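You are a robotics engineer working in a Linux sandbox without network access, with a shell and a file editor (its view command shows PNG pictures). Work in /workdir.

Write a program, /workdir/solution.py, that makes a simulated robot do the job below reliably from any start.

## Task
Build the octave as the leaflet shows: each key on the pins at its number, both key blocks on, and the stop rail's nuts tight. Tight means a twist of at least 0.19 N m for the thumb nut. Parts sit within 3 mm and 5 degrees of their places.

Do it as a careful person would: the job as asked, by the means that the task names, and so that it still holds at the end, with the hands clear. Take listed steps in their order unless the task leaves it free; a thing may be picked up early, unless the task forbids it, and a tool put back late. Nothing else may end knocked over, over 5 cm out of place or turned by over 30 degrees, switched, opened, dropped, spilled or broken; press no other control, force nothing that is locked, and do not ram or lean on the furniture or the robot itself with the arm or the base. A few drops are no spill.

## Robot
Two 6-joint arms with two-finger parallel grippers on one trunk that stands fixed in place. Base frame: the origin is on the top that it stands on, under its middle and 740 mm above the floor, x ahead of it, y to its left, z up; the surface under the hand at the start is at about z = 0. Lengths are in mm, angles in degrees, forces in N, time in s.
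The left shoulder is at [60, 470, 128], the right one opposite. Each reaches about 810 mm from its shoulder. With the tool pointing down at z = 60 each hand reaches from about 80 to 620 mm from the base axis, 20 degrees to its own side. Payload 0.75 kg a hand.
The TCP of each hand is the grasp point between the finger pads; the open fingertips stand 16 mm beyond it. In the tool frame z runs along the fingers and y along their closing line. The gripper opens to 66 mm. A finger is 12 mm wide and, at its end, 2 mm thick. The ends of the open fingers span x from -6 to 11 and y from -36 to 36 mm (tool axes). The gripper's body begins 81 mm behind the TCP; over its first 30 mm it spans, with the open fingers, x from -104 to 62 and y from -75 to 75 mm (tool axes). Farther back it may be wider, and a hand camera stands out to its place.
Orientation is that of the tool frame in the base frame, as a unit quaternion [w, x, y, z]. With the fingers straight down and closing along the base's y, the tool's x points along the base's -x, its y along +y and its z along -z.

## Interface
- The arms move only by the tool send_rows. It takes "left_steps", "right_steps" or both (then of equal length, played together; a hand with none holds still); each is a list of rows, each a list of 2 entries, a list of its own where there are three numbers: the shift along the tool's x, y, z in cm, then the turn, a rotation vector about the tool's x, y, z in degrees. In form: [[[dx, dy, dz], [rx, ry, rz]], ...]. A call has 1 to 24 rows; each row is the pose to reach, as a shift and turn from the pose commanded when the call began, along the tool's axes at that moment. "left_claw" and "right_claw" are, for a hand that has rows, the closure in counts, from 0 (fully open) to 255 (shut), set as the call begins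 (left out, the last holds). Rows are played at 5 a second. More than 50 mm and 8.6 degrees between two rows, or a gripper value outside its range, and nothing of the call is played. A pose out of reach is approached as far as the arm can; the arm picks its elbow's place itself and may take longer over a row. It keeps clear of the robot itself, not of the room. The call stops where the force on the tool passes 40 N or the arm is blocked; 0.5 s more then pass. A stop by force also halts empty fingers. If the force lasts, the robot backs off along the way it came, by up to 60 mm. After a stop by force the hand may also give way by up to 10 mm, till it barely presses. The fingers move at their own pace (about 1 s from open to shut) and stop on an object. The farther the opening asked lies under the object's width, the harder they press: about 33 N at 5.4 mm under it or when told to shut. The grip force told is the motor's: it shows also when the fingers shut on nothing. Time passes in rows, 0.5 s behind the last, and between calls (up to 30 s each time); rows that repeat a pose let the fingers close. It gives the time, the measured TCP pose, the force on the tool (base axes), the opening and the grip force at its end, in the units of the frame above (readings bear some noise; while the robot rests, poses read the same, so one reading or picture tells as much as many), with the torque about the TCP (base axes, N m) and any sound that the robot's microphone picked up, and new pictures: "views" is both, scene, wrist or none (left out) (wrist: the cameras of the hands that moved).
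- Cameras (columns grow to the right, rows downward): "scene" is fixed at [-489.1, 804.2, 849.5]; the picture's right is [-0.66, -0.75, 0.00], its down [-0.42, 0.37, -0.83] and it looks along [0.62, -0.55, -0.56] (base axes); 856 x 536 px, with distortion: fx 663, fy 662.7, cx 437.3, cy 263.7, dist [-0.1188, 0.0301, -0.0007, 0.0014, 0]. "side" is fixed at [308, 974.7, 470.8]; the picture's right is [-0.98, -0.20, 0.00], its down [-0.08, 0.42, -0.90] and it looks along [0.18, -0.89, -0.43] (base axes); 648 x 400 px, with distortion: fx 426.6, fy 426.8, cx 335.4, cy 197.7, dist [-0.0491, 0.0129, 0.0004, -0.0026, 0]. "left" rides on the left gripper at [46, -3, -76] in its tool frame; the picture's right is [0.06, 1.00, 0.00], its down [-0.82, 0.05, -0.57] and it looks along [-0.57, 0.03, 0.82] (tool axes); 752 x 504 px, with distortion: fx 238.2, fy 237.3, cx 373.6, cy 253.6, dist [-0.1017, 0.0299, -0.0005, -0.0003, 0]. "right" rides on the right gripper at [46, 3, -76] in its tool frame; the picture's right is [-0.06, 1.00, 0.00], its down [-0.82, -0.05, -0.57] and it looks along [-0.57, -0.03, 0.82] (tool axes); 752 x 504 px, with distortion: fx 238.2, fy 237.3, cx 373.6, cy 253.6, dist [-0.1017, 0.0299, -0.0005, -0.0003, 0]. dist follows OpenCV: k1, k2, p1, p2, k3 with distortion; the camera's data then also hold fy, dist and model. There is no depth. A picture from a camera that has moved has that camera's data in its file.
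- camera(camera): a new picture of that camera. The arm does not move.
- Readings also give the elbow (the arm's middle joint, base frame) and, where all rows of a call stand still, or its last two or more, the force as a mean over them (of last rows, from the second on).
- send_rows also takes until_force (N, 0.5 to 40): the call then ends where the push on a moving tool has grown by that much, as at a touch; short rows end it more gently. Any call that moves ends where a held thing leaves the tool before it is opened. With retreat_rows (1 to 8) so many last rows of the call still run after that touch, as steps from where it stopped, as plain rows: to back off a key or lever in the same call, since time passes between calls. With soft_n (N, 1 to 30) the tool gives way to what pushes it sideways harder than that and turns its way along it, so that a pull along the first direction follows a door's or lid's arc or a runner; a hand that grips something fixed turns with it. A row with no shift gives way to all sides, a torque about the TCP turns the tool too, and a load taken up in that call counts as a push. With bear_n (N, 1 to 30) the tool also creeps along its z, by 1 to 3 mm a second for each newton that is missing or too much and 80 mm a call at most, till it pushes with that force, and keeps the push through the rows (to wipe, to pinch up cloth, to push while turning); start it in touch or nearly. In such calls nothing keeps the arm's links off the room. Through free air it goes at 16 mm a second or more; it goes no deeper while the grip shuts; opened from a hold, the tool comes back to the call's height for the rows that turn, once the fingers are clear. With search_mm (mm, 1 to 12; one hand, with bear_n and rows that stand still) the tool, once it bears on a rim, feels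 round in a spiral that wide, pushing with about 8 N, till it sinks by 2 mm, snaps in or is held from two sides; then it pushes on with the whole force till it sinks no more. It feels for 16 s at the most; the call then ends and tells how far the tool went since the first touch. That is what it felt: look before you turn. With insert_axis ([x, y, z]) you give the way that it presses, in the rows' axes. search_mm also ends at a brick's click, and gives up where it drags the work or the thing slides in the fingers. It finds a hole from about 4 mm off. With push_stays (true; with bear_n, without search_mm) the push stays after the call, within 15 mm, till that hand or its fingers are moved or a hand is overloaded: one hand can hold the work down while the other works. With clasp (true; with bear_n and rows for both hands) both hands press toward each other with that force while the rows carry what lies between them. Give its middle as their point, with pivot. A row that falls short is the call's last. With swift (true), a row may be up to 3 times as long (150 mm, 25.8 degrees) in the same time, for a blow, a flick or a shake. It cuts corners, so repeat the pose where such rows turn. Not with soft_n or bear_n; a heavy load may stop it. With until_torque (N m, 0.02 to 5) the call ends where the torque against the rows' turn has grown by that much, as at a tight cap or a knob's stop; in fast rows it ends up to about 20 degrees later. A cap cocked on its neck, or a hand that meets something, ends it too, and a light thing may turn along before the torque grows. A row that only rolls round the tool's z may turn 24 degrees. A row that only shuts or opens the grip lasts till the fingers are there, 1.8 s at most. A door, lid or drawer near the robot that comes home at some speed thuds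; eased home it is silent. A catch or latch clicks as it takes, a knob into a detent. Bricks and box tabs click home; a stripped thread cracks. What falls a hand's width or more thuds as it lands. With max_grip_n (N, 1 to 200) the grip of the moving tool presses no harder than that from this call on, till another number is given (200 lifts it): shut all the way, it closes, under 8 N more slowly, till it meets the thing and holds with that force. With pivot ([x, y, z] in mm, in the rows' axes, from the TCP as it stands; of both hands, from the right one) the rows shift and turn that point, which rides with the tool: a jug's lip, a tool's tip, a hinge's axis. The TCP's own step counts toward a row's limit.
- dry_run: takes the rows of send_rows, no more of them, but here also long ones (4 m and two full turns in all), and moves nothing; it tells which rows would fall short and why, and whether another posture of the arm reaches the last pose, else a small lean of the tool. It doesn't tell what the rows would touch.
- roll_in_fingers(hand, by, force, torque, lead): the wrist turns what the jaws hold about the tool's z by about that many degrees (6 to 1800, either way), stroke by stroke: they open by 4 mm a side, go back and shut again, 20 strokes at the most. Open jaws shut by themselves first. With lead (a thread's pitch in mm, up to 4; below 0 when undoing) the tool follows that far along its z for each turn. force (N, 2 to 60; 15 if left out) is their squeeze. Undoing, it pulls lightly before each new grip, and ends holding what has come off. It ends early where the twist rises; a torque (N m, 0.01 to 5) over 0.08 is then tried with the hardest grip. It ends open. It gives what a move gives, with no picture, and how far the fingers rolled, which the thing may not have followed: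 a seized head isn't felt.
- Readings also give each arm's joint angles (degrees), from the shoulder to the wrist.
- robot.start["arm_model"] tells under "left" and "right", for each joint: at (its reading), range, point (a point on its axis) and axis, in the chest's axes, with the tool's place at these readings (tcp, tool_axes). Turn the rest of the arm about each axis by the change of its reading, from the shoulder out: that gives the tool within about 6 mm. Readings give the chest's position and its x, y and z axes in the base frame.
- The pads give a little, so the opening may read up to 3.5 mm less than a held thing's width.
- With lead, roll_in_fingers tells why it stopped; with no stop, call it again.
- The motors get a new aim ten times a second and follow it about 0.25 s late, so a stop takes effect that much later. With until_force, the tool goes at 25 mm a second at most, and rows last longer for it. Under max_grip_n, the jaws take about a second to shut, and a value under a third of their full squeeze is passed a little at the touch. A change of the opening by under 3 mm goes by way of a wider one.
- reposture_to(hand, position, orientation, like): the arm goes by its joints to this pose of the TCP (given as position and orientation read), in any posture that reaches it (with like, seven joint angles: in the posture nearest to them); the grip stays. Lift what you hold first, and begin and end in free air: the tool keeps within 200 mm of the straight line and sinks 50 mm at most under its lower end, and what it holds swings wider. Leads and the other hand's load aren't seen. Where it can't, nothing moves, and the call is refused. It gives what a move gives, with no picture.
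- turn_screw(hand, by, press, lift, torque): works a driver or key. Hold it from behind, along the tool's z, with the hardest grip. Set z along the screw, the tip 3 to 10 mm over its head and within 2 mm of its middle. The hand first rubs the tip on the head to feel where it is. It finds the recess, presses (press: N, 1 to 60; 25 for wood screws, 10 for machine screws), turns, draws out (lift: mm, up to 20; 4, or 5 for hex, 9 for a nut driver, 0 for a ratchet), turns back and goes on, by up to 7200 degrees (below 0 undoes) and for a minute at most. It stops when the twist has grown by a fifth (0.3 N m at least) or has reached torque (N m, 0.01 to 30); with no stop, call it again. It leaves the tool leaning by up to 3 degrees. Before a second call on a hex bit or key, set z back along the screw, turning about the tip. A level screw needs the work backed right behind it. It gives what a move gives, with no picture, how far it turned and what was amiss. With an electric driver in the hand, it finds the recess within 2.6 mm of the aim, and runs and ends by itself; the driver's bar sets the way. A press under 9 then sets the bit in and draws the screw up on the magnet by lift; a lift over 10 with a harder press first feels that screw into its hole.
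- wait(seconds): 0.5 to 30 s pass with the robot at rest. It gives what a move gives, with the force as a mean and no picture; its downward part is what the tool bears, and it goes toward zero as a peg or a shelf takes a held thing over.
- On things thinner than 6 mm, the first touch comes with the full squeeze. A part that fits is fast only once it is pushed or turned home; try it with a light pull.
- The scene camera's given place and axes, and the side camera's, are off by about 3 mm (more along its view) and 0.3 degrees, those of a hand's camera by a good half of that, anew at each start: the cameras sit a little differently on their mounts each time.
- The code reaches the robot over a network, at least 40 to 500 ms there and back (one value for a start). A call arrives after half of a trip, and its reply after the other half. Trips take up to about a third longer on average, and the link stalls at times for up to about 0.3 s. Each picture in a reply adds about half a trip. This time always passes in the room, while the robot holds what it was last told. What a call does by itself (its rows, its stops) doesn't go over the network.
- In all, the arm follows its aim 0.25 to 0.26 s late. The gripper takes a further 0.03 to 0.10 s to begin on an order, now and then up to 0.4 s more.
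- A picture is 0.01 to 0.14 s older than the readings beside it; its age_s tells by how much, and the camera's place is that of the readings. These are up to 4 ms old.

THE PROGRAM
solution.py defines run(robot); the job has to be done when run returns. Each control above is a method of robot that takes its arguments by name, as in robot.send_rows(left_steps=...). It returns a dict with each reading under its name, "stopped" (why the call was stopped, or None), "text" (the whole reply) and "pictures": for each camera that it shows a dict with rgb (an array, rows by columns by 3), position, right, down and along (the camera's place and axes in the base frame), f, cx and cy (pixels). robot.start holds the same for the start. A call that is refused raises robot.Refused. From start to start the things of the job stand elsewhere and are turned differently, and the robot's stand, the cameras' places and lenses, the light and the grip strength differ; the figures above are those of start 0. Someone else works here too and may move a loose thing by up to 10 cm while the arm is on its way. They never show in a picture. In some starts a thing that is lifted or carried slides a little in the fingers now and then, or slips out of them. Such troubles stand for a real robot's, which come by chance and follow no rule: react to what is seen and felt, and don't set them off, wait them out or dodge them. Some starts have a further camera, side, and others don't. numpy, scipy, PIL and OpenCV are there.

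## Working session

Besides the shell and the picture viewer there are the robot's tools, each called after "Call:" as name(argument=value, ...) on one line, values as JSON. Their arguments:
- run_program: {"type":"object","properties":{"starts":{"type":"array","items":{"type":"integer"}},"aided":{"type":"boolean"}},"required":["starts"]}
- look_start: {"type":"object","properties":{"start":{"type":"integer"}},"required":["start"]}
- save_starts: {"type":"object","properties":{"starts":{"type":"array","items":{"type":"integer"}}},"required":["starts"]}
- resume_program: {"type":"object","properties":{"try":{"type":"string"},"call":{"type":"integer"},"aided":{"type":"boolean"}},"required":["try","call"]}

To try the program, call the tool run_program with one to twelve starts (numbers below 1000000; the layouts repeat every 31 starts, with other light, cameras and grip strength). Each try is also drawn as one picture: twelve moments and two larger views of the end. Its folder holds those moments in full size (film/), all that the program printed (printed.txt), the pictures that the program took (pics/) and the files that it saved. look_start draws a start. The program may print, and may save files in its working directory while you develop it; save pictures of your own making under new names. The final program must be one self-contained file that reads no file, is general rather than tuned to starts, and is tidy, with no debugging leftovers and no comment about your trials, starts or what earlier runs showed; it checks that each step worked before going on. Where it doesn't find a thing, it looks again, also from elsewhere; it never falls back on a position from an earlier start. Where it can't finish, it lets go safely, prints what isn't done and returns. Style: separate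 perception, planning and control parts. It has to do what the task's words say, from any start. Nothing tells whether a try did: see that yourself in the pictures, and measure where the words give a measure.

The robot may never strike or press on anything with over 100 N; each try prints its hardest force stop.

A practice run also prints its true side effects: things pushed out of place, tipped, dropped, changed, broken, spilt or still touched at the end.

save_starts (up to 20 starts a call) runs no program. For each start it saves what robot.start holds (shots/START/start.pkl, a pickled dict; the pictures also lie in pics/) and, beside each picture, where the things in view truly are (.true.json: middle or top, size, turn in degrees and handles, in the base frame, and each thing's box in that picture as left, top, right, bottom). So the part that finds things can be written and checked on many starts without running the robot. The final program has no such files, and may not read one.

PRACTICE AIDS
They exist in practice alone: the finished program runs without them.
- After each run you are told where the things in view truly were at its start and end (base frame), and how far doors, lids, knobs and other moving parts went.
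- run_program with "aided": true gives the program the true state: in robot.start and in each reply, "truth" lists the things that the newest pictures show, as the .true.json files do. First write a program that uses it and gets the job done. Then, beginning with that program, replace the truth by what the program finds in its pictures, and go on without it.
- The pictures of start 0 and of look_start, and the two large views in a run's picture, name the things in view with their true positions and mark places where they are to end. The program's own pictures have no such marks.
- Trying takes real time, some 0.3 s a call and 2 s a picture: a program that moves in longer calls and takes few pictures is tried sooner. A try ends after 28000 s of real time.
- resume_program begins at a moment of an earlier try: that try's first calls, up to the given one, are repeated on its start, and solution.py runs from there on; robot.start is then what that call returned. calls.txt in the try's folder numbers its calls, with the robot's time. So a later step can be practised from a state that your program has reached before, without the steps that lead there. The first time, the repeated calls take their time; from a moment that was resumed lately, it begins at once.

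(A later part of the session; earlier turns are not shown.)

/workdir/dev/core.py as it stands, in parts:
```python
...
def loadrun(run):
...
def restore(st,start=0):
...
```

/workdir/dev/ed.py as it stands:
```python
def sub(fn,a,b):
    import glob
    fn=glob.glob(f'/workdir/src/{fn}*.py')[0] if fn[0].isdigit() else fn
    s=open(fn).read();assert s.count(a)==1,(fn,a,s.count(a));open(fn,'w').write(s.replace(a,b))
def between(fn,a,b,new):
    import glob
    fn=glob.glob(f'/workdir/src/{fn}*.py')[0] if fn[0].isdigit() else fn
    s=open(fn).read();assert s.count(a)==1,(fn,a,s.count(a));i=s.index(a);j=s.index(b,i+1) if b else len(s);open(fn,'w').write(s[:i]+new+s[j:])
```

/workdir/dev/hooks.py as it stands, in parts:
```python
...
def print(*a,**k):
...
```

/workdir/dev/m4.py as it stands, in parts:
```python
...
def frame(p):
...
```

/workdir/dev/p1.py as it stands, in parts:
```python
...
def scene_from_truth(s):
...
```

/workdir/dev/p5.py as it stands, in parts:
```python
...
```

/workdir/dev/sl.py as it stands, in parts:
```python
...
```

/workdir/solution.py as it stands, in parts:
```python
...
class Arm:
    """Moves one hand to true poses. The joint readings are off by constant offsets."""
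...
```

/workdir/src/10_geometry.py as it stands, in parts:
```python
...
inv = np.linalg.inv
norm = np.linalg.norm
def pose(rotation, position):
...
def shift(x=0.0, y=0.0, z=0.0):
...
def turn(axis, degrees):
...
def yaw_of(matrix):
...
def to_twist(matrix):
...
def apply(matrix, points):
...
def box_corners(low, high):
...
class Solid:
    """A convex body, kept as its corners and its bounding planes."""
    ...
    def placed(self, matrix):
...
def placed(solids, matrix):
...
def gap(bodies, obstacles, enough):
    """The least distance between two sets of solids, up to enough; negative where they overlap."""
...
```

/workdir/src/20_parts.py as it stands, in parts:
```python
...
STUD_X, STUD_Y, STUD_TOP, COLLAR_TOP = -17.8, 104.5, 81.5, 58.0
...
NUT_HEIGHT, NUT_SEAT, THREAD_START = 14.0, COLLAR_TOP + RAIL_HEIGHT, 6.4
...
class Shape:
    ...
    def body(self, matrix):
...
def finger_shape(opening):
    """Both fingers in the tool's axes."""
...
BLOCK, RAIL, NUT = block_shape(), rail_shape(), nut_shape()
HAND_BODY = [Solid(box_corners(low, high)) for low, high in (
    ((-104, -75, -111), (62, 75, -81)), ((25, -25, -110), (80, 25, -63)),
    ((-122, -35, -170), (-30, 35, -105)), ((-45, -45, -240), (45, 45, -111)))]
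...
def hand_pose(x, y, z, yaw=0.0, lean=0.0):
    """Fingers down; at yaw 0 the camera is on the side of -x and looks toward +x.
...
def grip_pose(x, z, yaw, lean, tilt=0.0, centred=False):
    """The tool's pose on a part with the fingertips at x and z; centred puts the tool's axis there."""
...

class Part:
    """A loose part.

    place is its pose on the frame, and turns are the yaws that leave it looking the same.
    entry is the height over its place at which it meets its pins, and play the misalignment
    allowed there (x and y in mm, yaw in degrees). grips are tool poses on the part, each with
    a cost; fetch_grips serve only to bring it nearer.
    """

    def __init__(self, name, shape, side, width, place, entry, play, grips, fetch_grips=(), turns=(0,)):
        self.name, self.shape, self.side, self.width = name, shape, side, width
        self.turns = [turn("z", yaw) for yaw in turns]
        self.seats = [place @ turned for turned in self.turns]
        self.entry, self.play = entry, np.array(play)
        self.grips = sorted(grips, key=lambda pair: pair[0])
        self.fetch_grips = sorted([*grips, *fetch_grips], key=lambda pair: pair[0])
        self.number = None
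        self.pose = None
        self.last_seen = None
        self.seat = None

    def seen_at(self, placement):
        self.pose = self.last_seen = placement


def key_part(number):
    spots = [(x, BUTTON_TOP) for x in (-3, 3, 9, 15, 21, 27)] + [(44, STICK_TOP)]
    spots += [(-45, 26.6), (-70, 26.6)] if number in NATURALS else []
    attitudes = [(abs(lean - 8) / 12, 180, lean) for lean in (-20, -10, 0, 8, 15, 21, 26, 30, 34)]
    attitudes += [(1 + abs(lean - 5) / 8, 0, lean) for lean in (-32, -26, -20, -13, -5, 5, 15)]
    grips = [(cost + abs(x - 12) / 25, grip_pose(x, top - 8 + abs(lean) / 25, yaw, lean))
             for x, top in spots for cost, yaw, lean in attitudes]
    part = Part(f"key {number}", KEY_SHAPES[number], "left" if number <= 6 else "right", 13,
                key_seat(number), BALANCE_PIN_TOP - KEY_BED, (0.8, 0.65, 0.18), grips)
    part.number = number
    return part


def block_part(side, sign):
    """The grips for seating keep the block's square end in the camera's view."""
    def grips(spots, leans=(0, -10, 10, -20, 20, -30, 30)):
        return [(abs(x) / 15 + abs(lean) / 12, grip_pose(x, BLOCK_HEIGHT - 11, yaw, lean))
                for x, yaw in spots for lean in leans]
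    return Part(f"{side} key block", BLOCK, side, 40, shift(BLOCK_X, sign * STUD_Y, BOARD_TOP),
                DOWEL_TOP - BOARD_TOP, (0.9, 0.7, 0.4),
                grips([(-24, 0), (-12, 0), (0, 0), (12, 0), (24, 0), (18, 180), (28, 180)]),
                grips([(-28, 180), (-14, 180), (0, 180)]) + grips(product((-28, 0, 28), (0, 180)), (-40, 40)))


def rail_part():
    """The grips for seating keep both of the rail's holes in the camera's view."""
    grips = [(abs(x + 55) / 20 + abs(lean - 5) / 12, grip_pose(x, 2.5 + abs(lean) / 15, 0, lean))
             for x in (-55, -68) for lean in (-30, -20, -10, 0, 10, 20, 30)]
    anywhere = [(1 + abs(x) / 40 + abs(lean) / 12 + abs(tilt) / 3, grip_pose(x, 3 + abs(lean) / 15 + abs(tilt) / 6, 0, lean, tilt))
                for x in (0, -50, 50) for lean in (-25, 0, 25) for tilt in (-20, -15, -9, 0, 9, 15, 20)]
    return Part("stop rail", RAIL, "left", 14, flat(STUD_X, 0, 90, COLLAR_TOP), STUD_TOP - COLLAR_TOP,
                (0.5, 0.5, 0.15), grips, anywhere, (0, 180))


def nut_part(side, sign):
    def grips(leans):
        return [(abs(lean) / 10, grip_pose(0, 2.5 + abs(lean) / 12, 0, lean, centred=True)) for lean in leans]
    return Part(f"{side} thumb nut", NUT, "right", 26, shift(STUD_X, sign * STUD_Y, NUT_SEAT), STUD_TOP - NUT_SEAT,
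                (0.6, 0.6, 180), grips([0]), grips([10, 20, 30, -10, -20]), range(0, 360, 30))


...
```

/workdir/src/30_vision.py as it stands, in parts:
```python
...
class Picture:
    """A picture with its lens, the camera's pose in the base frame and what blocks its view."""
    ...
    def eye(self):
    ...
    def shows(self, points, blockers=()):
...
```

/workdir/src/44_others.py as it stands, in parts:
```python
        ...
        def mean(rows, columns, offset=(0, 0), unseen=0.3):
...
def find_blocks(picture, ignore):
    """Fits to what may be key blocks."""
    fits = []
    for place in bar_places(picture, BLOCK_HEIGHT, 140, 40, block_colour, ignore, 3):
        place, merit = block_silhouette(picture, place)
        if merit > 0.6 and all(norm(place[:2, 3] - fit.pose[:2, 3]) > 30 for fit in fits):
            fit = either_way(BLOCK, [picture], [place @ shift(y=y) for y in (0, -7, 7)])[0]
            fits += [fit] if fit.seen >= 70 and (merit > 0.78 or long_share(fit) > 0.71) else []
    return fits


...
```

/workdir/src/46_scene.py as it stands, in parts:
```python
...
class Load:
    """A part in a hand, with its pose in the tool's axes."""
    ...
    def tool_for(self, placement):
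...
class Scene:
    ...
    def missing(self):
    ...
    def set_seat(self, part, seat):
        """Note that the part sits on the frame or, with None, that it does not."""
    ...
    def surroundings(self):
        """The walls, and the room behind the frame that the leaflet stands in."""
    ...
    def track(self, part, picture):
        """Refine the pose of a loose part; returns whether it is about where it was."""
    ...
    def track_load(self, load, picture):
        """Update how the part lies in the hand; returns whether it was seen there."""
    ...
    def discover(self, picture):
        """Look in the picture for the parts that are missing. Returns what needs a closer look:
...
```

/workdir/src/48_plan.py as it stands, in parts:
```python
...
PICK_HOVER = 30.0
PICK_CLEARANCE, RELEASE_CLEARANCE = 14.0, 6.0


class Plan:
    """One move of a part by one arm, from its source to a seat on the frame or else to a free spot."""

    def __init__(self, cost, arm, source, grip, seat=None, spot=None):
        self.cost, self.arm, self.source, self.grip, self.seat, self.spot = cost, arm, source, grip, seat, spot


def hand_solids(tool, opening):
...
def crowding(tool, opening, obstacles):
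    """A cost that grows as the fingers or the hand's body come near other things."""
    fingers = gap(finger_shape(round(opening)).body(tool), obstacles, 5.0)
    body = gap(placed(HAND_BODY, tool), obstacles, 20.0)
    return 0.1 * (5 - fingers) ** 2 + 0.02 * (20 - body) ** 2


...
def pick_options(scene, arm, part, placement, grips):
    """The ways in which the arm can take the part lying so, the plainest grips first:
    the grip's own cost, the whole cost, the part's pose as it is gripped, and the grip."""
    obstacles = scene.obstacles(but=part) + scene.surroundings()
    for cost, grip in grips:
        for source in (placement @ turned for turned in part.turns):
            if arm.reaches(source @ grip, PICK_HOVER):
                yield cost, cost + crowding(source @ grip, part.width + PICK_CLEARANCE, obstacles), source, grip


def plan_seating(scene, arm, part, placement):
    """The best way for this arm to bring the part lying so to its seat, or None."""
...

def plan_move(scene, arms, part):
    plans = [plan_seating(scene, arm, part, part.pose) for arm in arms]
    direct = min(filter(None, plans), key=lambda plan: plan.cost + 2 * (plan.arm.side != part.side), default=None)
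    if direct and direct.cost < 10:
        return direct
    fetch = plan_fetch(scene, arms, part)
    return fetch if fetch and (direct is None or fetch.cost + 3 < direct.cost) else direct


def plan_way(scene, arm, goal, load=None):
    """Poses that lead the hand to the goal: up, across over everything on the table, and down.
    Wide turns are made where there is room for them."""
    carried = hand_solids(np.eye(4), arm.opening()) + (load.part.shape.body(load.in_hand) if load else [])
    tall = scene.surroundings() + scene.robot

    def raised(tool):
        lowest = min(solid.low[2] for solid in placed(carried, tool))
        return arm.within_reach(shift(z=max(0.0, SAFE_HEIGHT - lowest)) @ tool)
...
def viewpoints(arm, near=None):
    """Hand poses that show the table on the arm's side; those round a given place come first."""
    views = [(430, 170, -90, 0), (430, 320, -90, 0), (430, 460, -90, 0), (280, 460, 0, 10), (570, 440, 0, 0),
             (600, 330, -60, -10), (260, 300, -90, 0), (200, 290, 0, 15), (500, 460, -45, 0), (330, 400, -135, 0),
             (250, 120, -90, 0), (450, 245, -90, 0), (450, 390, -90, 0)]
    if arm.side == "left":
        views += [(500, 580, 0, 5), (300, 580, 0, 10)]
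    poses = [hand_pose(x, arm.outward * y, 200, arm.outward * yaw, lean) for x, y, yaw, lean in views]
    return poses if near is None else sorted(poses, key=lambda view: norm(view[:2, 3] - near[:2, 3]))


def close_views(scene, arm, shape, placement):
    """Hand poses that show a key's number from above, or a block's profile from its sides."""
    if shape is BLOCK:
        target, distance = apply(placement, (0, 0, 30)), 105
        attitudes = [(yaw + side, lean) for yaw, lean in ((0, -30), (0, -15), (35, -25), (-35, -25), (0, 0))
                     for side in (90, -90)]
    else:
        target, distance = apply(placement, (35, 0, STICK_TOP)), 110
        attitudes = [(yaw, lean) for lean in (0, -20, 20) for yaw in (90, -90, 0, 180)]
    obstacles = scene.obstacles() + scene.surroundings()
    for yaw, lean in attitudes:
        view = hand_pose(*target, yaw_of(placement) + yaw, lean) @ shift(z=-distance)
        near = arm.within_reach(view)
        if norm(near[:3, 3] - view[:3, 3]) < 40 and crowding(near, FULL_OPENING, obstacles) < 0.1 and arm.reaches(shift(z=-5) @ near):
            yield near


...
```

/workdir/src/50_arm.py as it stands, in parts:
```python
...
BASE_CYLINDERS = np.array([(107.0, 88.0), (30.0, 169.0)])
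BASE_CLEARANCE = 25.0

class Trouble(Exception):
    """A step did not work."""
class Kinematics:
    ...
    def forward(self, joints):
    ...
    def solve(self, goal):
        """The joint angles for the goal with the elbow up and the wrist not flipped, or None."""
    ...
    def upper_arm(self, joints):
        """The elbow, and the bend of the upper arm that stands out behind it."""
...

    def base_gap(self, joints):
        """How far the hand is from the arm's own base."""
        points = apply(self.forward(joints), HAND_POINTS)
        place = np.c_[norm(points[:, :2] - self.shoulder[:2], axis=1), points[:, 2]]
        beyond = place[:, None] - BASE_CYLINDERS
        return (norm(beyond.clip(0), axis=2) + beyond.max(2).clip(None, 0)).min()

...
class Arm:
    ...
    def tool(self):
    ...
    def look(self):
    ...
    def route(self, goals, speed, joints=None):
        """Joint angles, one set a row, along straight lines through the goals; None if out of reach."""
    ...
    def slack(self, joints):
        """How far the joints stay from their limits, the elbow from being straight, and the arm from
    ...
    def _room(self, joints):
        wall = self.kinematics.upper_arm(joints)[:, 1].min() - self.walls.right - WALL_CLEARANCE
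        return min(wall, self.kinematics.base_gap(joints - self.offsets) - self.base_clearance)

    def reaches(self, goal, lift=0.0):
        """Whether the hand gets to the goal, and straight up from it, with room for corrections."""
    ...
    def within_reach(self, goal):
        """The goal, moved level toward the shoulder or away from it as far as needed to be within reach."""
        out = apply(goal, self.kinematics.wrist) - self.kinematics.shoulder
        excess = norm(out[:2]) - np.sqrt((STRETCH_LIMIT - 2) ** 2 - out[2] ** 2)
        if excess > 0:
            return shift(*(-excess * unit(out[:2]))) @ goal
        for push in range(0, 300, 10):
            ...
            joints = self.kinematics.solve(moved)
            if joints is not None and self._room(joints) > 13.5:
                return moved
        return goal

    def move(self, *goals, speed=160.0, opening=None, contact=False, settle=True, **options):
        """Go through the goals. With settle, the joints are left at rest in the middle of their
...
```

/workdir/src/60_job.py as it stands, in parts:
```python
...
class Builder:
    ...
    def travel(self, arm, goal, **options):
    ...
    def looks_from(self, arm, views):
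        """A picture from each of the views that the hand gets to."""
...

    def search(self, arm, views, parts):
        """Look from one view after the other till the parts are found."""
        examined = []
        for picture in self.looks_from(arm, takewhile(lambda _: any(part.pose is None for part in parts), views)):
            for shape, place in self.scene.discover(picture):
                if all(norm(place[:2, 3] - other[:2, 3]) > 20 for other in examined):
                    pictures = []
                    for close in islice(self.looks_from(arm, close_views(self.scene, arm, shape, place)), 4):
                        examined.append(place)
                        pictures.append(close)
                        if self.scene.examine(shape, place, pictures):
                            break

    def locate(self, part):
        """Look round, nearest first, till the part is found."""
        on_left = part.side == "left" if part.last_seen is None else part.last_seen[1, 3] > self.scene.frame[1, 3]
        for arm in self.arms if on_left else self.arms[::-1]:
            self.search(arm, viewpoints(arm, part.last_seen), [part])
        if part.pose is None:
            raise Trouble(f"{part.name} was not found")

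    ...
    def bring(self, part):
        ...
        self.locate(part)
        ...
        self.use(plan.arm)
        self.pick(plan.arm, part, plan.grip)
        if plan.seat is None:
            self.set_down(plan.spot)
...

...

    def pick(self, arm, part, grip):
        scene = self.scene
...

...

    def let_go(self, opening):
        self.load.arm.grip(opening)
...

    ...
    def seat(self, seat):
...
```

```bash
cd /workdir; python3 dev/sl.py 008 009 010 014; for s in 42 43; do echo == $s; grep -E "PRINT|GAVE" runs/014_start$s/trace.txt | cut -c1-160 | head -20; done
```

```text
008_start25 right thumb nut pic 50 call 126 dt 61.4 from [ 596. -513.   23.] at [ 368. -143.  198.] 0.0 []
008_start25 left thumb nut pic 55 call 150 dt 10.2 from [151. -68.  20.] at [350.  49. 112.] 0.0 []
/009_start7 key 1 pic 24 call 65 dt 4.4 from [436. 300.  40.] at [430. 250. 130.] 0.0 []
010_start63 right thumb nut pic 75 call 218 dt 2.6 from [ 378. -134.   91.] at [ 373. -131.   90.] 8.4 []
010_start67 right thumb nut pic 156 call 407 dt 2.8 from [ 351. -151.   92.] at [ 345. -147.   92.] 12.8 []
010_start74 right thumb nut pic 52 call 180 dt 3.8 from [334. -98.  92.] at [334. -94.  93.] 0.0 []
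010_start78 right thumb nut pic 152 call 416 dt 3.8 from [ 374. -158.   92.] at [ 371. -154.   93.] 0.0 []
014_start42 key 11 pic 113 call 277 dt 4.4 from [ 406. -386.   39.] at [ 405. -386.   69.] 0.0 []
014_start42 stop rail pic 148 call 371 dt 5.1 from [474. 425.  12.] at [452. 322. 113.] 0.0 []
014_start42 left thumb nut pic 189 call 549 dt 6.2 from [289.  48.  84.] at [353.  43. 111.] 0.0 []
014_start43 key 5 pic 56 call 144 dt 6.2 from [387. 395.  34.] at [388. 326. 128.] 0.0 []
014_start43 key 10 pic 100 call 257 dt 5.1 from [ 356. -293.   38.] at [ 355. -293.   70.] 0.0 []
014_start43 key 11 pic 111 call 288 dt 6.4 from [ 355. -337.   38.] at [ 359. -291.  135.] 0.0 []
== 42
[c277 p113 t541] PRINT key 11: the right hand was stopped: stopped in row 1 (right hand): the held thing left the tool; the commanded pose is now the measured o
[c371 p148 t719] PRINT stop rail: the left hand was stopped: stopped in row 11 (left hand): the held thing left the tool; the commanded pose is now the measured
[c549 p189 t1118] PRINT left thumb nut: the left hand was stopped: stopped in row 17 (left hand): the held thing left the tool; the commanded pose is now the me
[c614 p217 t1283] PRINT left thumb nut: left thumb nut was not found
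[c679 p245 t1453] PRINT left thumb nut: left thumb nut was not found
[c681 p245 t1458] PRINT GAVE UP left thumb nut could not be put on
== 43
[c90 p35 t258] PRINT key 3: it is not where it was seen
[c144 p56 t369] PRINT key 5: the left hand was stopped: stopped in row 9 (left hand): the held thing left the tool; the commanded pose is now the measured one
[c257 p100 t604] PRINT key 10: the right hand was stopped: stopped in row 1 (right hand): the held thing left the tool; the commanded pose is now the measured o
[c288 p111 t671] PRINT key 11: the right hand was stopped: stopped in row 9 (right hand): the held thing left the tool; the commanded pose is now the measured o
[c353 p139 t843] PRINT key 11: key 11 was not found
[c418 p167 t1017] PRINT key 11: key 11 was not found
[c483 p195 t1193] PRINT key 11: key 11 was not found
[c485 p195 t1198] PRINT GAVE UP key 11 could not be put on
[c535 p214 t1308] PRINT right key block: the right hand was stopped: stopped in row 13 (right hand): the arm was blocked (arm near the robot's body); the comman
[c547 p216 t1352] PRINT right key block: the right hand was stopped: right hand out of reach, approached as far as the arm can
[c559 p218 t1396] PRINT right key block: the right hand was stopped: right hand out of reach, approached as far as the arm can
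[c571 p220 t1440] PRINT right key block: the right hand was stopped: right hand out of reach, approached as far as the arm can
[c574 p220 t1445] PRINT GAVE UP right key block could not be put on
```

```bash
cd /workdir/dev; cat > /tmp/t.py <<'EOF'
exec(open('/workdir/dev/core.py').read())
L,P=loadrun('014_start32')
for i in (15,16,17,18):
    p=P[i];S,arms=restore(p.meta['state'],1)
    print(i,p.meta['side'],p.tool[:3,3],yaw_of(p.tool),S.walls.right,[q.name for q in S.missing() if q.side=='right'])
    h=S.discover(p);print([(s is BLOCK,to_twist(T)[:2],yaw_of(T)) for s,T in h])
    for s,T in h:
        print([ (v[:3,3].round().tolist(),round(yaw_of(v))) for v in close_views(S,arms[1],s,T)])
EOF
python3 /tmp/t.py; grep -n -E "found|examine|view" /workdir/runs/014_start32/trace.txt | head -20 | cut -c1-220
```

```text
15 right [ 429.44 -319.58  199.8 ] -89.98653399226005 -590.0 ['key 7', 'key 8', 'key 10', 'key 11', 'right key block', 'right thumb nut', 'left thumb nut']
[]
16 right [ 430.07 -459.36  200.18] -90.13187043492572 -590.0 ['key 8', 'right key block', 'right thumb nut', 'left thumb nut']
[(True, array([ 299.27, -567.48]), 149.64837029281813)]
[]
17 right [ 281.8 -460.5  200. ] -179.76240522244893 -590.0 ['right key block', 'left thumb nut']
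[]
18 right [ 567.25 -441.8   204.35] -179.79260038473666 -590.0 ['right key block']
[]
14:[c32 p12 t87] found [('key 9', [384.5, -194.9, -1.0, 3.3]), ('key 12', [397.6, -253.5, -0.3, 1.1])] -590 740
15:[c34 p13 t95] examine block [288.4, 171.5, -0.0, -1.9] False [(209, 0.7, 0.43, -180), (247, 0.61, 0.36, 1)]
16:[c36 p14 t101] examine block [288.4, 171.5, -0.0, -1.9] True [(416, 0.45, 0.3, -179), (443, 0.41, 0.31, 4)]
17:[c38 p15 t108] found [('key 7', [449.5, -292.3, -0.9, 0.5]), ('key 10', [413.0, -341.1, 0.0, -1.8]), ('key 11', [394.5, -394.2, -1.1, -0.5])] -590 789
18:[c40 p16 t115] found [('key 8', [393.8, -432.4, 0.1, 1.6]), ('right thumb nut', [407.0, -519.3, 1.4, -0.0])] -590 790
19:[c42 p17 t124] found [('left thumb nut', [531.4, -574.1, -0.4, 0.0])] -590 791
20:[c44 p18 t132] found [] -639 791
21:[c47 p19 t142] found [] -639 791
22:[c49 p20 t150] found [] -639 791
23:[c52 p21 t160] found [] -639 791
24:[c54 p22 t168] found [] -638 791
25:[c56 p23 t175] found [] -638 791
26:[c58 p24 t182] found [] -638 791
27:[c60 p25 t190] found [] -638 791
28:[c62 p26 t196] found [] -638 791
29:[c65 p27 t209] found [('key 2', [370.4, 178.2, -0.6, 3.1]), ('key 3', [386.2, 220.1, -0.3, 0.6]), ('key 4', [409.0, 264.3, -0.9, -1.8]), ('key 6', [387.0, 134.0, -0.5, 0.4])] -638 791
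30:[c67 p28 t215] found [('key 1', [384.9, 313.1, -0.3, 1.1]), ('key 5', [387.7, 349.3, -0.2, 0.5])] -638 791
31:[c69 p29 t221] found [] -638 791
32:[c71 p30 t228] examine block [286.5, 454.4, -0.7, 132.8] True [(240, 0.96, 0.9, 133), (243, 0.65, 0.28, -47)]
33:[c74 p31 t238] found [('stop rail', [422.0, 540.8, 0.1, 87.7])] -638 791
```

```bash
cd /workdir/dev; cat > cov.py <<'EOF'
from p1 import *
import sys
S,arms=scene_from_truth(1);S.walls.right=-640
st=arms[0].link.robot.start
def cover(extra=()):
    xs=np.arange(60,740,20.);ys=np.arange(640,-660,-20.);G=np.stack(np.meshgrid(xs,ys,indexing='ij'),-1).reshape(-1,2)
    out=np.zeros((2,len(G)),int)
    for a in arms:
        for v in viewpoints(a):
            T=a.within_reach(v)
            if a.kinematics.solve(T) is None or a.slack(a.kinematics.solve(T))<1.5:print('unreachable',a.side,v[:3,3]);continue
            p=Picture(st['pictures'][a.side],T@a.mount,finger_shape(66).body(T))
            for k,(r,z) in enumerate(((60,40),(13,14))):
                ring=np.array([(r*np.cos(t),r*np.sin(t),z) for t in np.arange(8)*np.pi/4]+[(0,0,z)])
                pts=(np.c_[G,np.zeros(len(G))][:,None]+ring).reshape(-1,3)
                ok=p.shows(pts).reshape(len(G),-1).mean(1)>(.75,.99)[k]
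                out[k]+=ok&(norm(G-p.eye[:2],axis=1)<(250,230)[k])
    for k in(0,1):
        print('y from 640 to -640')
        for x,row in list(zip(xs,out[k].reshape(len(xs),-1)))[::-2]:print(f'{x:4.0f}',''.join('.123456789'[min(9,c)] for c in row))
cover()
EOF
python3 cov.py
```

```text
y from 640 to -640
 720 ......11122222211.11111...................11111111222222111......
 680 112211222223442112222221.................112222211244321111..11..
 640 22222133233445433332332221.............12223323333454443222.11111
 600 33323343344335543533443211.............11234333534553343333221222
 560 2233334334433445454344321.1...........1.1234435545443444333222211
 520 222333444345556547765542332121.121.121233246467744544443333221111
 480 222223555455566657765654443332122212333444565677555544433331.....
 440 2222334444555775566655554443321222122344455556665566444332211....
 400 111112322245577778655665444322122212234445665568777655422221.....
 360 111111332344666767744444333221122211223334444477676664422221.....
 320 111112234444336656533423333112222222113333243356555334433211.....
 280 22122234445444755555562333222222222222233335555654633343332111.11
 240 22223334445544775565563333222222222222233336556556633443332221111
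 200 22232234322222555555333433322332223322333433355555523422233222111
 160 ...1112111111113332211112222231...1322222111122333111111112111...
 120 ......111111111222211111222212.....112222111112222111111111......
  80 .......1111111122221....11111.......11111....1222211111111.......
y from 640 to -640
 720 .....11122222221111111.....................11111112222222111.....
 680 11112121122322211111111...................11111111122322111.1....
 640 22223343434655443334433311.............1133344233445554332222111.
 600 333344444445655654454332211...........112234454456556544433332222
 560 333344434445455565445421111..........1111124544555554544433332222
 520 23334444555655687765554432211111.11111223445556778544544433332221
 480 33345555555678778856654432222111211122223445665887676544433332111
 440 22233555655688877777775444333211211233344457777777777544433211...
 400 2222344456668877888856444433311121113334444668888767755542221....
 360 111113334456877677455554422331112111332244555547767786544322.....
 320 111113434455877665555553332111222221112333555455666674444332.....
 280 22223444455567766666664433311222222211333445666666665444333321111
 240 22333444455566766666634333321222222212333343666666655444333322211
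 200 22233345543326654443433333222222222222233433434445542223443322211
 160 22211223322223443333112223222111.11122232221133334432222332211111
 120 .......1111112222222112222222.......2222222112222222111111.......
  80 ........1111122222222122222221.....1222222212222222211111........
```

```bash
cd /workdir; cat > /tmp/e.py <<'EOF'
exec(open('dev/ed.py').read())
between('48','''    views = [(430, 170, -90, 0),''','''    poses = [hand_pose(x, arm.outward * y, 200''','''    outer = 580 if arm.side == "left" else -arm.walls.right - 115
    views = [(430, 170, -90, 0), (430, 320, -90, 0), (430, 460, -90, 0), (570, 440, 0, 0), (280, 460, 0, 10),
             (310, 430, -90, 0), (600, 330, -60, -10), (260, 300, -90, 0), (200, 290, 0, 15), (500, 460, -45, 0),
             (330, 400, -135, 0), (250, 120, -90, 0), (450, 245, -90, 0), (450, 390, -90, 0),
             (500, outer, 0, 5), (300, outer, 0, 10)]
''')
sub('44','merit > 0.6 and','merit > 0.55 and')
between('60','''    def search(self, arm, views, parts):''','''    def locate''','''    def search(self, arm, views, parts):
        """Look from one view after the other till the parts are found."""
        hints, examined = [], []
        for picture in self.looks_from(arm, takewhile(lambda _: any(part.pose is None for part in parts), views)):
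            hints += self.scene.discover(picture)
            for shape, place in hints:
                if all(norm(place[:2, 3] - other[:2, 3]) > 20 for other in examined) and self.examine(arm, shape, place):
                    examined.append(place)

    def examine(self, arm, shape, place):
        """Look closer at what may be a part; returns whether the hand got a view of it."""
        pictures = []
        for picture in islice(self.looks_from(arm, close_views(self.scene, arm, shape, place)), 4):
            pictures.append(picture)
            if self.scene.examine(shape, place, pictures):
                break
        return bool(pictures)

''')
sub('48','''        attitudes = [(yaw + side, lean) for yaw, lean in ((0, -30), (0, -15), (35, -25), (-35, -25), (0, 0))
                     for side in (90, -90)]''','''        attitudes = [(yaw + side, lean) for yaw, lean in ((0, -30), (0, -15), (35, -25), (-35, -25), (0, 0), (60, -20), (-60, -20))
                     for side in (90, -90)]''')
# sliding
sub('48','''    """One move of a part by one arm, from its source to a seat on the frame or else to a free spot."""

    def __init__(self, cost, arm, source, grip, seat=None, spot=None):
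        self.cost, self.arm, self.source, self.grip, self.seat, self.spot = cost, arm, source, grip, seat, spot
''','''    """One move of a part by one arm, from its source to a seat on the frame or else to a free spot,
    to which it is carried or slid."""

    def __init__(self, cost, arm, source, grip, seat=None, spot=None, slide=False):
        self.cost, self.arm, self.source, self.grip = cost, arm, source, grip
        self.seat, self.spot, self.slide = seat, spot, slide
''')
between('48','''def plan_move(scene, arms, part):''','''def plan_way''','''def plan_slide(scene, arms, part):
    """The best way to draw the part by its end over the table to a spot from which it can be seated, or None."""
    obstacles = scene.obstacles(but=part) + scene.surroundings()
    room = min(8.0, gap(part.shape.body(part.pose), obstacles, 8.0) - 0.5)
    options = [Plan(cost, arm, source, grip) for arm in arms
               for _, cost, source, grip in pick_options(scene, arm, part, part.pose, part.slide_grips)]
    best = None
    for step in sorted(product(range(-180, 181, 30), repeat=2), key=norm):
        for option in sorted(options, key=lambda option: option.cost)[:6]:
            cost, spot = option.cost + norm(step) / 60, shift(*step) @ option.source
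            way = [shift(*np.multiply(step, share)) @ option.source for share in np.linspace(0.1, 1, 10)]
            if (best and cost >= best.cost) or not option.arm.reaches(spot @ option.grip, PICK_HOVER):
                continue
            if all(gap(part.shape.body(place), obstacles, room) >= room for place in way):
                cost += max(crowding(place @ option.grip, part.width, obstacles) for place in way)
                onward = plan_seating(scene, option.arm, part, spot)
                if onward and (best is None or cost + onward.cost < best.cost):
                    best = Plan(cost + onward.cost, option.arm, option.source, option.grip, spot=spot, slide=True)
    return best


def plan_move(scene, arms, part):
    """Straight to the seat if that goes well, else by way of a better spot."""
    plans = [plan_seating(scene, arm, part, part.pose) for arm in arms]
    best = min(filter(None, plans), key=lambda plan: plan.cost + 2 * (plan.arm.side != part.side), default=None)
    for planner in (plan_fetch, plan_slide):
        if best is None or best.cost >= 10:
            plan = planner(scene, arms, part)
            best = plan if plan and (best is None or plan.cost + 3 < best.cost) else best
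    return best


''')
sub('20','''    a cost; fetch_grips serve only to bring it nearer.''','''    a cost; fetch_grips serve only to carry it nearer, slide_grips to draw it over the table.''')
sub('20','''grips, fetch_grips=(), turns=(0,)):''','''grips, fetch_grips=(), slide_grips=(), turns=(0,)):''')
sub('20','''        self.number = None
''','''        self.slide_grips = slide_grips
        self.number = None
''')
sub('20','''                grips([(-28, 180), (-14, 180), (0, 180)]) + grips(product((-28, 0, 28), (0, 180)), (-40, 40)))
''','''                grips([(-28, 180), (-14, 180), (0, 180)]) + grips(product((-28, 0, 28), (0, 180)), (-40, 40)),
                end_grips(60, 26))
''')
sub('20','''class Part:''','''def end_grips(x, z):
    """Grips near both ends of a long part, with the hand leaning out beyond the end."""
    return [(lean / 20, turn("z", end) @ grip_pose(x, z, yaw, lean * sign))
            for lean in (15, 30, 45) for end in (0, 180) for yaw, sign in ((0, 1), (180, -1))]


class Part:''')
sub('20','''grips, anywhere, (0, 180))''','''grips, anywhere, end_grips(108, 5), (0, 180))''')
sub('20','''grips([10, 20, 30, -10, -20]), range(0, 360, 30))''','''grips([10, 20, 30, -10, -20]), turns=range(0, 360, 30))''')
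sub('20','''(0.8, 0.65, 0.18), grips)''','''(0.8, 0.65, 0.18), grips, slide_grips=end_grips(110, 14))''')
sub('60','''        self.pick(plan.arm, part, plan.grip)
        if plan.seat is None:''','''        self.grasp(plan.arm, part, plan.grip)
        if plan.slide:
            return self.put_down(plan.spot)
        self.take_up()
        if plan.seat is None:''')
between('60','''    def pick(self, arm, part, grip):''','''    def let_go''','''    def grasp(self, arm, part, grip):
        opening = part.width + PICK_CLEARANCE
        self.travel(arm, shift(z=PICK_HOVER) @ part.pose @ grip, opening=opening)
        for _ in range(3):
            before = part.pose
            if not self.scene.track(part, arm.look()):
                raise Trouble("it is not where it was seen")
            if norm(apply(part.pose, grip[:3, 3]) - apply(before, grip[:3, 3])) < 4:
                break
            arm.move(shift(z=PICK_HOVER) @ part.pose @ grip)
        arm.move(part.pose @ grip, speed=60)
        if abs(arm.grip(0) - part.width) > 4.5:
            raise Trouble("the fingers did not close on it")
        self.load = Load(arm, part, inv(arm.tool()) @ part.pose)
        self.load.in_hand[1, 3] = inv(grip)[1, 3]
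        part.pose = None

    def take_up(self):
        arm = self.load.arm
        arm.move(shift(z=PICK_HOVER) @ arm.tool(), speed=80)
        if not self.scene.track_load(self.load, arm.look()):
            raise Trouble("it is not in the hand")

    def set_down(self, spot):
        load = self.load
        self.travel(load.arm, load.tool_for(shift(z=20) @ spot))
        self.scene.track_load(load, load.arm.look())
        self.put_down(spot)

    def put_down(self, spot):
        """Bring the held part straight to a spot on the table, and leave it there."""
        arm, part = self.load.arm, self.load.part
        arm.move(self.load.tool_for(shift(z=0.5) @ spot), speed=40, contact=True)
        self.let_go(part.width + PICK_CLEARANCE)
        part.seen_at(spot)
        arm.move(shift(z=PICK_HOVER) @ arm.tool(), speed=80)

''')
EOF
python3 /tmp/e.py; cd dev; python3 cov.py | head -19;  python3 p5.py 12 22 10 1
```

```text
y from 640 to -640
 720 ......11122222211.11111...................11111111222222111......
 680 112211222223442112222221.................112222211244332222112211
 640 22222133233445433332332221.............12223323333454444333122211
 600 33323343344335543533443211.............11234333534553344444332322
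 560 2233334334433445454344321.1...........1.1234435545443445444333311
 520 222333455456656547765542332121.121.121233246468855645665554332222
 480 22222356656666665776565444333212221233344456568866666776655322222
 440 22223345556658755666555544433212221223444555566766785676654332221
 400 111112333356687878765665444322122212234445665678787766544332111..
 360 111111333455777878855444333221122211223334445588787775544332111..
 320 11111223555544776764442333311222222211333324446766644665532211111
 280 22122234556555866666662333222222222222233335667876855565543222122
 240 22223334556655885676663333222222222222233336668768855665543332222
 200 22232234433333555555333433322332223322333433355555534533334333222
 160 ...1112122222113332211112222231...1322222111122333112222212111...
 120 ......112222211222211111222212.....112222111112222112222211......
  80 .......1122222122221....11111.......11111....1222212222211.......
y from 640 to -640
12 1s right key block NONE
22 1s left key block NONE
10 0s right k:r c4.7 x-24 y180 l30 | stop ra:l c4.0 x-55 y180 l-30 t0
1 1s right k:r c6.6 x12 y180 l-20
```

```bash
cd /workdir/dev; cat > /tmp/t.py <<'EOF'
import sys;sys.path.insert(0,'/workdir/dev')
from p1 import *
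for s,i,a in((12,13,1),(22,12,0)):
    S,arms=scene_from_truth(s);arm=arms[a]
    for p in S.parts[:12]:S.set_seat(p,p.seats[0])
    p=S.parts[i];print(s,p.pose[:2,3],yaw_of(p.pose))
    for c,g in p.slide_grips:
        T=p.pose@g;j=arm.kinematics.solve(T)
        if j is None:print('none');continue
        lo,hi=arm.kinematics.limits.T
        print(apply(T,(2.5,0,16)).round(),T[:3,2].round(1),T[:3,0].round(1),'base',round(arm.kinematics.base_gap(j)),'wall',round(arm.kinematics.upper_arm(j)[:,1].min()-S.walls.right),'lim',round(min(*(j-lo),*(hi-j))),j.round())
print(arm.kinematics.limits.T)
EOF
python3 /tmp/t.py
```

```text
12 [  82. -342.] 177.0
[  22. -339.   26.] [ 0.3 -0.  -1. ] [ 1.  -0.1  0.3] base 7 wall 24 lim 25 [126. -23. 153. -14.  60. -44.]
[  22. -339.   26.] [ 0.3 -0.  -1. ] [-1.   0.1 -0.3] base 5 wall 18 lim 24 [124. -24. 154. -14.  60. 135.]
[ 142. -345.   26.] [-0.3  0.  -1. ] [-1.   0.1  0.3] base 16 wall 57 lim 28 [ 41. -19. 150.  12.  60.  37.]
[ 142. -345.   26.] [-0.3  0.  -1. ] [ 1.  -0.1 -0.3] base 15 wall 52 lim 28 [  42.  -20.  150.   12.   61. -142.]
[  22. -339.   26.] [ 0.5 -0.  -0.9] [ 0.9 -0.   0.5] base 7 wall 81 lim 29 [137. -11. 149. -20.  67. -28.]
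[  22. -339.   26.] [ 0.5 -0.  -0.9] [-0.9  0.  -0.5] base 8 wall 76 lim 24 [136. -12. 149. -21.  68. 151.]
[ 142. -345.   26.] [-0.5  0.  -0.9] [-0.9  0.   0.5] base 27 wall 101 lim 34 [ 32.  -7. 144.  18.  69.  24.]
[ 142. -345.   26.] [-0.5  0.  -0.9] [ 0.9 -0.  -0.5] base 24 wall 98 lim 20 [  32.   -8.  145.   18.   69. -155.]
[  22. -339.   26.] [ 0.7 -0.  -0.7] [ 0.7 -0.   0.7] base 13 wall 126 lim 31 [144.   2. 144. -23.  75. -18.]
[  22. -339.   26.] [ 0.7 -0.  -0.7] [-0.7  0.  -0.7] base 11 wall 123 lim 14 [144.   1. 145. -24.  76. 161.]
[ 142. -345.   26.] [-0.7  0.  -0.7] [-0.7  0.   0.7] base 31 wall 133 lim 39 [ 26.   6. 139.  21.  78.  17.]
[ 142. -345.   26.] [-0.7  0.  -0.7] [ 0.7 -0.  -0.7] base 29 wall 131 lim 12 [  27.    4.  139.   21.   78. -163.]
22 [197. 499.] 100.0
[187. 558.  26.] [ 0.  -0.3 -1. ] [ 0.2 -1.   0.3] base 18 wall 1041 lim 28 [-51. -19. 150.  13.  60.  41.]
[187. 558.  26.] [ 0.  -0.3 -1. ] [-0.2  1.  -0.3] base 16 wall 1038 lim 28 [ -50.  -20.  150.   13.   60. -138.]
[207. 440.  26.] [-0.   0.3 -1. ] [-0.2  1.   0.3] base 14 wall 1137 lim 27 [ 29. -20. 151. -14.  59. -43.]
[207. 440.  26.] [-0.   0.3 -1. ] [ 0.2 -1.  -0.3] base 13 wall 1139 lim 27 [ 28. -21. 151. -14.  60. 136.]
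[187. 558.  26.] [ 0.1 -0.5 -0.9] [ 0.2 -0.9  0.5] base 27 wall 1082 lim 33 [-61.  -7. 145.  20.  68.  27.]
[187. 558.  26.] [ 0.1 -0.5 -0.9] [-0.2  0.9 -0.5] base 25 wall 1078 lim 23 [ -61.   -8.  145.   20.   68. -152.]
[207. 440.  26.] [-0.1  0.5 -0.9] [-0.2  0.9  0.5] base 21 wall 1106 lim 32 [ 40.  -8. 146. -21.  67. -28.]
[207. 440.  26.] [-0.1  0.5 -0.9] [ 0.2 -0.9 -0.5] base 19 wall 1109 lim 24 [ 39. -10. 147. -21.  68. 151.]
[187. 558.  26.] [ 0.1 -0.7 -0.7] [ 0.1 -0.7  0.7] base 33 wall 1140 lim 39 [-67.   5. 139.  23.  77.  19.]
[187. 558.  26.] [ 0.1 -0.7 -0.7] [-0.1  0.7 -0.7] base 31 wall 1135 lim 14 [ -67.    4.  140.   23.   77. -161.]
[207. 440.  26.] [-0.1  0.7 -0.7] [-0.1  0.7  0.7] base 28 wall 1057 lim 37 [ 46.   4. 141. -24.  76. -19.]
[207. 440.  26.] [-0.1  0.7 -0.7] [ 0.1 -0.7 -0.7] base 26 wall 1061 lim 15 [ 46.   3. 142. -24.  76. 160.]
[[-175. -104.    2. -175. -105. -175.]
 [ 175.   70.  178.  175.  126.  175.]]
```

```bash
cd /workdir; cat > /tmp/e.py <<'EOF'
exec(open('dev/ed.py').read())
sub('50','BASE_CLEARANCE = 25.0','BASE_CLEARANCE = 17.0')
sub('50','''    def base_gap(self, joints):
        """How far the hand is from the arm's own base."""
        points = apply(self.forward(joints), HAND_POINTS)''','''    def base_gap(self, tool):
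        """How far the hand is from the arm's own base."""
        points = apply(tool, HAND_POINTS)''')
sub('50','''        return min(wall, self.kinematics.base_gap(joints - self.offsets) - self.base_clearance)''','''        base = self.kinematics.base_gap(self.kinematics.forward(joints - self.offsets)) - self.base_clearance
        return min(wall, base)''')
sub('50','''self._room(joints) > 13.5:''','''self._room(joints) > 18:''')
sub('48','''                yield cost, cost + crowding(source @ grip, part.width + PICK_CLEARANCE, obstacles), source, grip
''','''                cramped = 0.025 * max(0.0, 46 - arm.kinematics.base_gap(source @ grip)) ** 2
                yield cost, cost + cramped + crowding(source @ grip, part.width + PICK_CLEARANCE, obstacles), source, grip
''')
sub('48','''    body = gap(placed(HAND_BODY, tool), obstacles, 20.0)
''','''    body = gap(placed(HAND_BODY, tool), [TABLE, *obstacles], 20.0)
''')
sub('48','''PICK_CLEARANCE, RELEASE_CLEARANCE = 14.0, 6.0
''','''PICK_CLEARANCE, RELEASE_CLEARANCE = 14.0, 6.0
TABLE = Solid(box_corners((-300, -900, -50), (1000, 900, 0)))
''')
sub('20','for lean in (15, 30, 45) for end','for lean in (15, 30, 40, 50) for end')
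sub('20','end_grips(60, 26)','end_grips(64, 29)')
EOF
python3 /tmp/e.py; cd dev; (python3 p5.py $(seq 0 15) > /tmp/a.txt 2>&1 &); python3 p5.py $(seq 16 30) > /tmp/b.txt 2>&1; sleep 15; cat /tmp/a.txt /tmp/b.txt | grep -v -E "^[0-9]+ [0-9]+s $"
```

```text
1 0s right k:r c6.7 x12 y180 l-20
9 1s right k:r c4.7 x18 y-0 l10 | stop ra:l c4.2 x-68 y180 l30 t0
10 1s right k:r c5.5 x-24 y180 l30 | stop ra:l c4.0 x-55 y180 l-30 t0
12 22s right k:r c9.1 x-64 y-0 l40 DRAG->[ 172. -222.] 177 (21s)
16 1s stop ra:l c3.1 x0 y180 l25 t0 ->[270. 210.] -179
17 1s stop ra:l c6.0 x0 y-180 l0 t-15 ->[270. 210.] -177
19 1s stop ra:l c6.0 x0 y-180 l0 t-15 ->[270. 210.] 178
22 7s left ke:l c6.6 x64 y180 l-40 DRAG->[257. 499.] 100 (7s)
27 1s right k:r c5.6 x18 y-0 l20
28 0s stop ra:l c4.2 x-68 y180 l30 t0
```

```bash
cd /workdir/dev; cat > p6.py <<'EOF'
from p1 import *
import sys
Arm.read_joints=lambda s:s.q
Arm.opening=lambda s:s.op
def go(arm,*goals):
    r=arm.route(goals,220.)
    if r is None:raise Trouble(f'no route {goals[-1][:3,3].round()}')
    arm.q=r[-1];return r
def travel(S,arm,goal,load=None,notes=None):
    way=plan_way(S,arm,goal,load);r=go(arm,*way)
    carried=hand_solids(np.eye(4),arm.op)+(load.part.shape.body(load.in_hand) if load else [])
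    g=min(gap(placed(carried,arm.kinematics.forward(j)),S.surroundings()+S.robot,25.) for j in r)
    if g<3:notes.append(f'squeeze {g:.0f} to {goal[:3,3].round()}')
def job(S,arms,parts):
    notes=[]
    for a in arms:a.q=a.kinematics.solve(hand_pose(330,a.outward*400,210));a.op=66
    active=None
    for p in parts:
        if p.pose is None:continue
        for k in range(3):
            pl=plan_move(S,arms,p)
            if pl is None:notes.append(p.name+' NONE');break
            a=pl.arm;n=[]
            try:
                if active not in(None,a):travel(S,active,hand_pose(330,active.outward*400,210),notes=n)
                active=a;a.op=p.width+14;p.pose=pl.source
                travel(S,a,shift(z=30)@pl.source@pl.grip,notes=n);go(a,pl.source@pl.grip);load=Load(a,p,inv(pl.grip));a.op=p.width;p.pose=None
                if pl.slide:go(a,pl.spot@pl.grip)
                else:
                    go(a,shift(z=30)@a.tool())
                    if pl.seat is None:travel(S,a,shift(z=20)@pl.spot@pl.grip,load,n);go(a,pl.spot@pl.grip)
                    else:
                        clear=max(p.entry+12,STUD_TOP+6-pl.seat[2,3]);travel(S,a,a.within_reach(S.frame@shift(z=clear)@pl.seat@pl.grip),load,n)
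                        go(a,S.frame@shift(z=p.entry+3.5)@pl.seat@pl.grip,S.frame@pl.seat@pl.grip)
                        if p.shape is NUT and not all(a.reaches(hand_pose(*(S.frame@pl.seat)[:2,3],NUT_SEAT+z,y)) for z,y in ((20,0),)):n.append('nut?')
                t=a.tool();go(a,a.within_reach(shift(z=25)@t),a.within_reach(shift(z=50)@t))
            except Trouble as t:n.append(f'TROUBLE {t}');a.q=a.kinematics.solve(hand_pose(330,a.outward*400,210))
            if pl.cost>8:n.append(f'cost {pl.cost:.0f}')
            notes+=[p.name+': '+x for x in n]
            if pl.seat is None:p.seen_at(pl.spot)
            else:S.set_seat(p,pl.seat);break
    return notes
if __name__=='__main__':
  for s in map(int,sys.argv[1:]):
    S,arms=scene_from_truth(s%31);t0=time.time();rng=np.random.default_rng(s)
    if s>=31:
        for a in arms:a.offsets=rng.normal(0,1,6)*(1,.7,.7,3,1.5,3)
    n=job(S,arms,S.parts)
    if n:print(s,f'{time.time()-t0:.0f}s',' | '.join(n),flush=True)
EOF
(timeout 550 python3 p6.py $(seq 31 46) > /tmp/a.txt 2>&1 &); timeout 550 python3 p6.py $(seq 47 61) > /tmp/b.txt 2>&1; sleep 25; cat /tmp/a.txt /tmp/b.txt
```

```text
31 20s right key block: squeeze 1 to [ 273. -164.  141.]
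32 24s key 9: squeeze -37 to [405. -66. 126.] | left thumb nut: squeeze -8 to [297.  70. 105.]
33 19s key 10: squeeze -4 to [388. -51. 126.]
34 22s key 2: squeeze -2 to [363.  14. 126.] | key 7: squeeze -21 to [358. -56. 126.] | key 9: squeeze -16 to [359. -83. 126.] | key 12: squeeze -27 to [ 350. -123.  126.]
36 27s key 4: squeeze -2 to [383. -15. 126.] | key 7: squeeze -40 to [383. -57. 126.] | key 11: squeeze -8 to [ 381. -111.  126.]
37 26s key 8: squeeze -25 to [363. -68. 126.] | key 9: squeeze -20 to [370. -81. 126.] | key 11: squeeze -34 to [ 373. -108.  126.]
39 19s key 2: squeeze -9 to [393.  27. 126.] | left thumb nut: squeeze 1 to [287.  66. 105.]
40 18s key 7: squeeze 2 to [390. -54. 126.] | key 8: squeeze -12 to [384. -68. 126.] | right key block: squeeze -11 to [ 289. -150.  140.]
41 22s stop rail: squeeze -11 to [372. -77. 111.]
42 17s key 9: squeeze -13 to [391. -85. 126.]
43 21s right key block: cost 13
44 17s key 9: squeeze -17 to [395. -89. 126.]
46 16s key 4: squeeze -6 to [374. -20. 126.] | key 11: squeeze -10 to [ 379. -115.  126.]
47 25s key 4: squeeze -3 to [397. -21. 125.] | key 6: squeeze 2 to [395. -49. 124.] | key 10: squeeze -5 to [ 396. -103.  126.] | stop rail: squeeze -5 to [274. 210.  40.]
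48 28s key 2: squeeze -15 to [345.  11. 126.] | key 3: squeeze -17 to [338.  -4. 126.] | key 6: squeeze -15 to [286. -49. 122.] | key 8: squeeze -6 to [341. -73. 126.] | key 9: squeeze -47 to [346. -86. 126.] | key 11: squeeze 2 to [ 350. -113.  126.] | left thumb nut: squeeze -1 to [ 640. -480.   48.] | left thumb nut: squeeze -3 to [237.  48. 104.]
49 20s key 10: squeeze 0 to [406. -28. 126.]
50 23s key 1: squeeze -12 to [383.  41. 126.] | key 10: squeeze -4 to [385. -84. 126.] | left thumb nut: squeeze -4 to [290.  71. 105.]
51 14s key 9: squeeze -10 to [408. -23. 126.]
54 27s key 4: squeeze 0 to [376.  -3. 126.] | key 10: TROUBLE the right hand has no way to [368. -85. 126.] | left thumb nut: squeeze -0 to [ 640. -477.   49.]
55 19s left thumb nut: squeeze -32 to [239.  98. 105.] | left thumb nut: squeeze -23 to [ 330. -400.  210.]
56 12s key 7: squeeze 2 to [390. -50. 126.]
58 21s key 3: squeeze -46 to [305.  59. 126.] | key 4: squeeze -64 to [310.  44. 126.] | key 5: squeeze -12 to [338.  29. 120.] | key 9: squeeze -20 to [306. -24. 126.] | key 12: squeeze -18 to [298. -64. 126.] | right key block: TROUBLE the right hand has no way to [199. -87. 139.]
59 13s stop rail: squeeze -2 to [386.  36. 113.]
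60 16s key 2: squeeze -3 to [381.   9. 126.] | key 3: squeeze -17 to [375.  -5. 126.] | left thumb nut: squeeze -11 to [240. 117.  39.]
61 22s key 1: squeeze 2 to [387.  23. 126.] | left thumb nut: squeeze -23 to [240. 117.  39.]
```

```bash
cd /workdir/dev; python3 - <<'EOF'
s=open('p6.py').read()
s=s.replace("""    if g<3:notes.append(f'squeeze {g:.0f} to {goal[:3,3].round()}')""","""    if g<-8:
        O=S.surroundings()+S.robot;G=np.array([[[gap([c],[o],25.) for o in O] for c in placed(carried,arm.kinematics.forward(j))] for j in r]);i,c,o=np.unravel_index(G.argmin(),G.shape);T=arm.kinematics.forward(r[i])
        notes.append(f'squeeze {g:.0f} way{len(way)} row{i}/{len(r)} body{c} obst{o} at {T[:3,3].round()} yaw {yaw_of(arm.kinematics.forward(r[0])):.0f}>{yaw_of(T):.0f}>{yaw_of(goal):.0f}')""")
open('p6.py','w').write(s)
EOF
(timeout 550 python3 p6.py 32 36 37 55 > /tmp/a.txt 2>&1 &); timeout 550 python3 p6.py 48 58 61 54 > /tmp/b.txt 2>&1; sleep 10; cat /tmp/a.txt /tmp/b.txt | tr '|' '\n'
```

```text
32 25s key 9: squeeze -37 way4 row0/18 body10 obst0 at [ 481. -277.   81.] yaw 5>5>1
36 28s key 7: squeeze -40 way4 row0/18 body10 obst0 at [ 469. -291.   74.] yaw 2>2>-2 
 key 11: squeeze -8 way3 row0/7 body10 obst0 at [ 428. -198.   74.] yaw -2>-2>-2
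37 29s key 8: squeeze -25 way4 row0/15 body10 obst0 at [ 427. -256.   82.] yaw -16>-16>6 
 key 9: squeeze -20 way4 row0/17 body10 obst0 at [ 428. -217.   82.] yaw -16>-16>6 
 key 11: squeeze -34 way4 row2/19 body10 obst0 at [ 493. -302.  139.] yaw -18>-18>6
55 26s left thumb nut: squeeze -32 way5 row5/32 body6 obst0 at [ 543. -354.  122.] yaw -43>-34>47 
 left thumb nut: squeeze -23 way5 row0/51 body8 obst3 at [172. 106. 141.] yaw 36>36>180
48 31s key 2: squeeze -15 way3 row0/11 body10 obst0 at [397. 160.  54.] yaw -2>-2>3 
 key 3: squeeze -17 way4 row0/17 body10 obst0 at [390. 199.  52.] yaw -1>-1>3 
 key 6: squeeze -15 way3 row0/12 body10 obst0 at [332. 120.  47.] yaw -1>-1>3 
 key 9: squeeze -47 way4 row1/14 body10 obst0 at [ 440. -280.  110.] yaw -7>-7>3
58 32s key 3: squeeze -46 way3 row0/10 body10 obst0 at [391. 177.  88.] yaw -5>-5>-3 
 key 4: squeeze -64 way4 row0/15 body10 obst0 at [416. 217.  88.] yaw -5>-5>-3 
 key 5: squeeze -12 way4 row0/14 body10 obst0 at [390. 269.  80.] yaw -7>-7>-3 
 key 9: squeeze -20 way4 row0/15 body10 obst0 at [ 365. -237.   71.] yaw 5>5>-3 
 key 12: squeeze -18 way4 row0/15 body10 obst0 at [ 357. -192.   71.] yaw 4>4>-3 
 right key block: TROUBLE the right hand has no way to [199. -87. 139.]
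61 35s left thumb nut: squeeze -23 way5 row4/69 body6 obst0 at [ 613. -395.  122.] yaw -31>-27>90
54 30s key 10: TROUBLE the right hand has no way to [368. -85. 126.]
```

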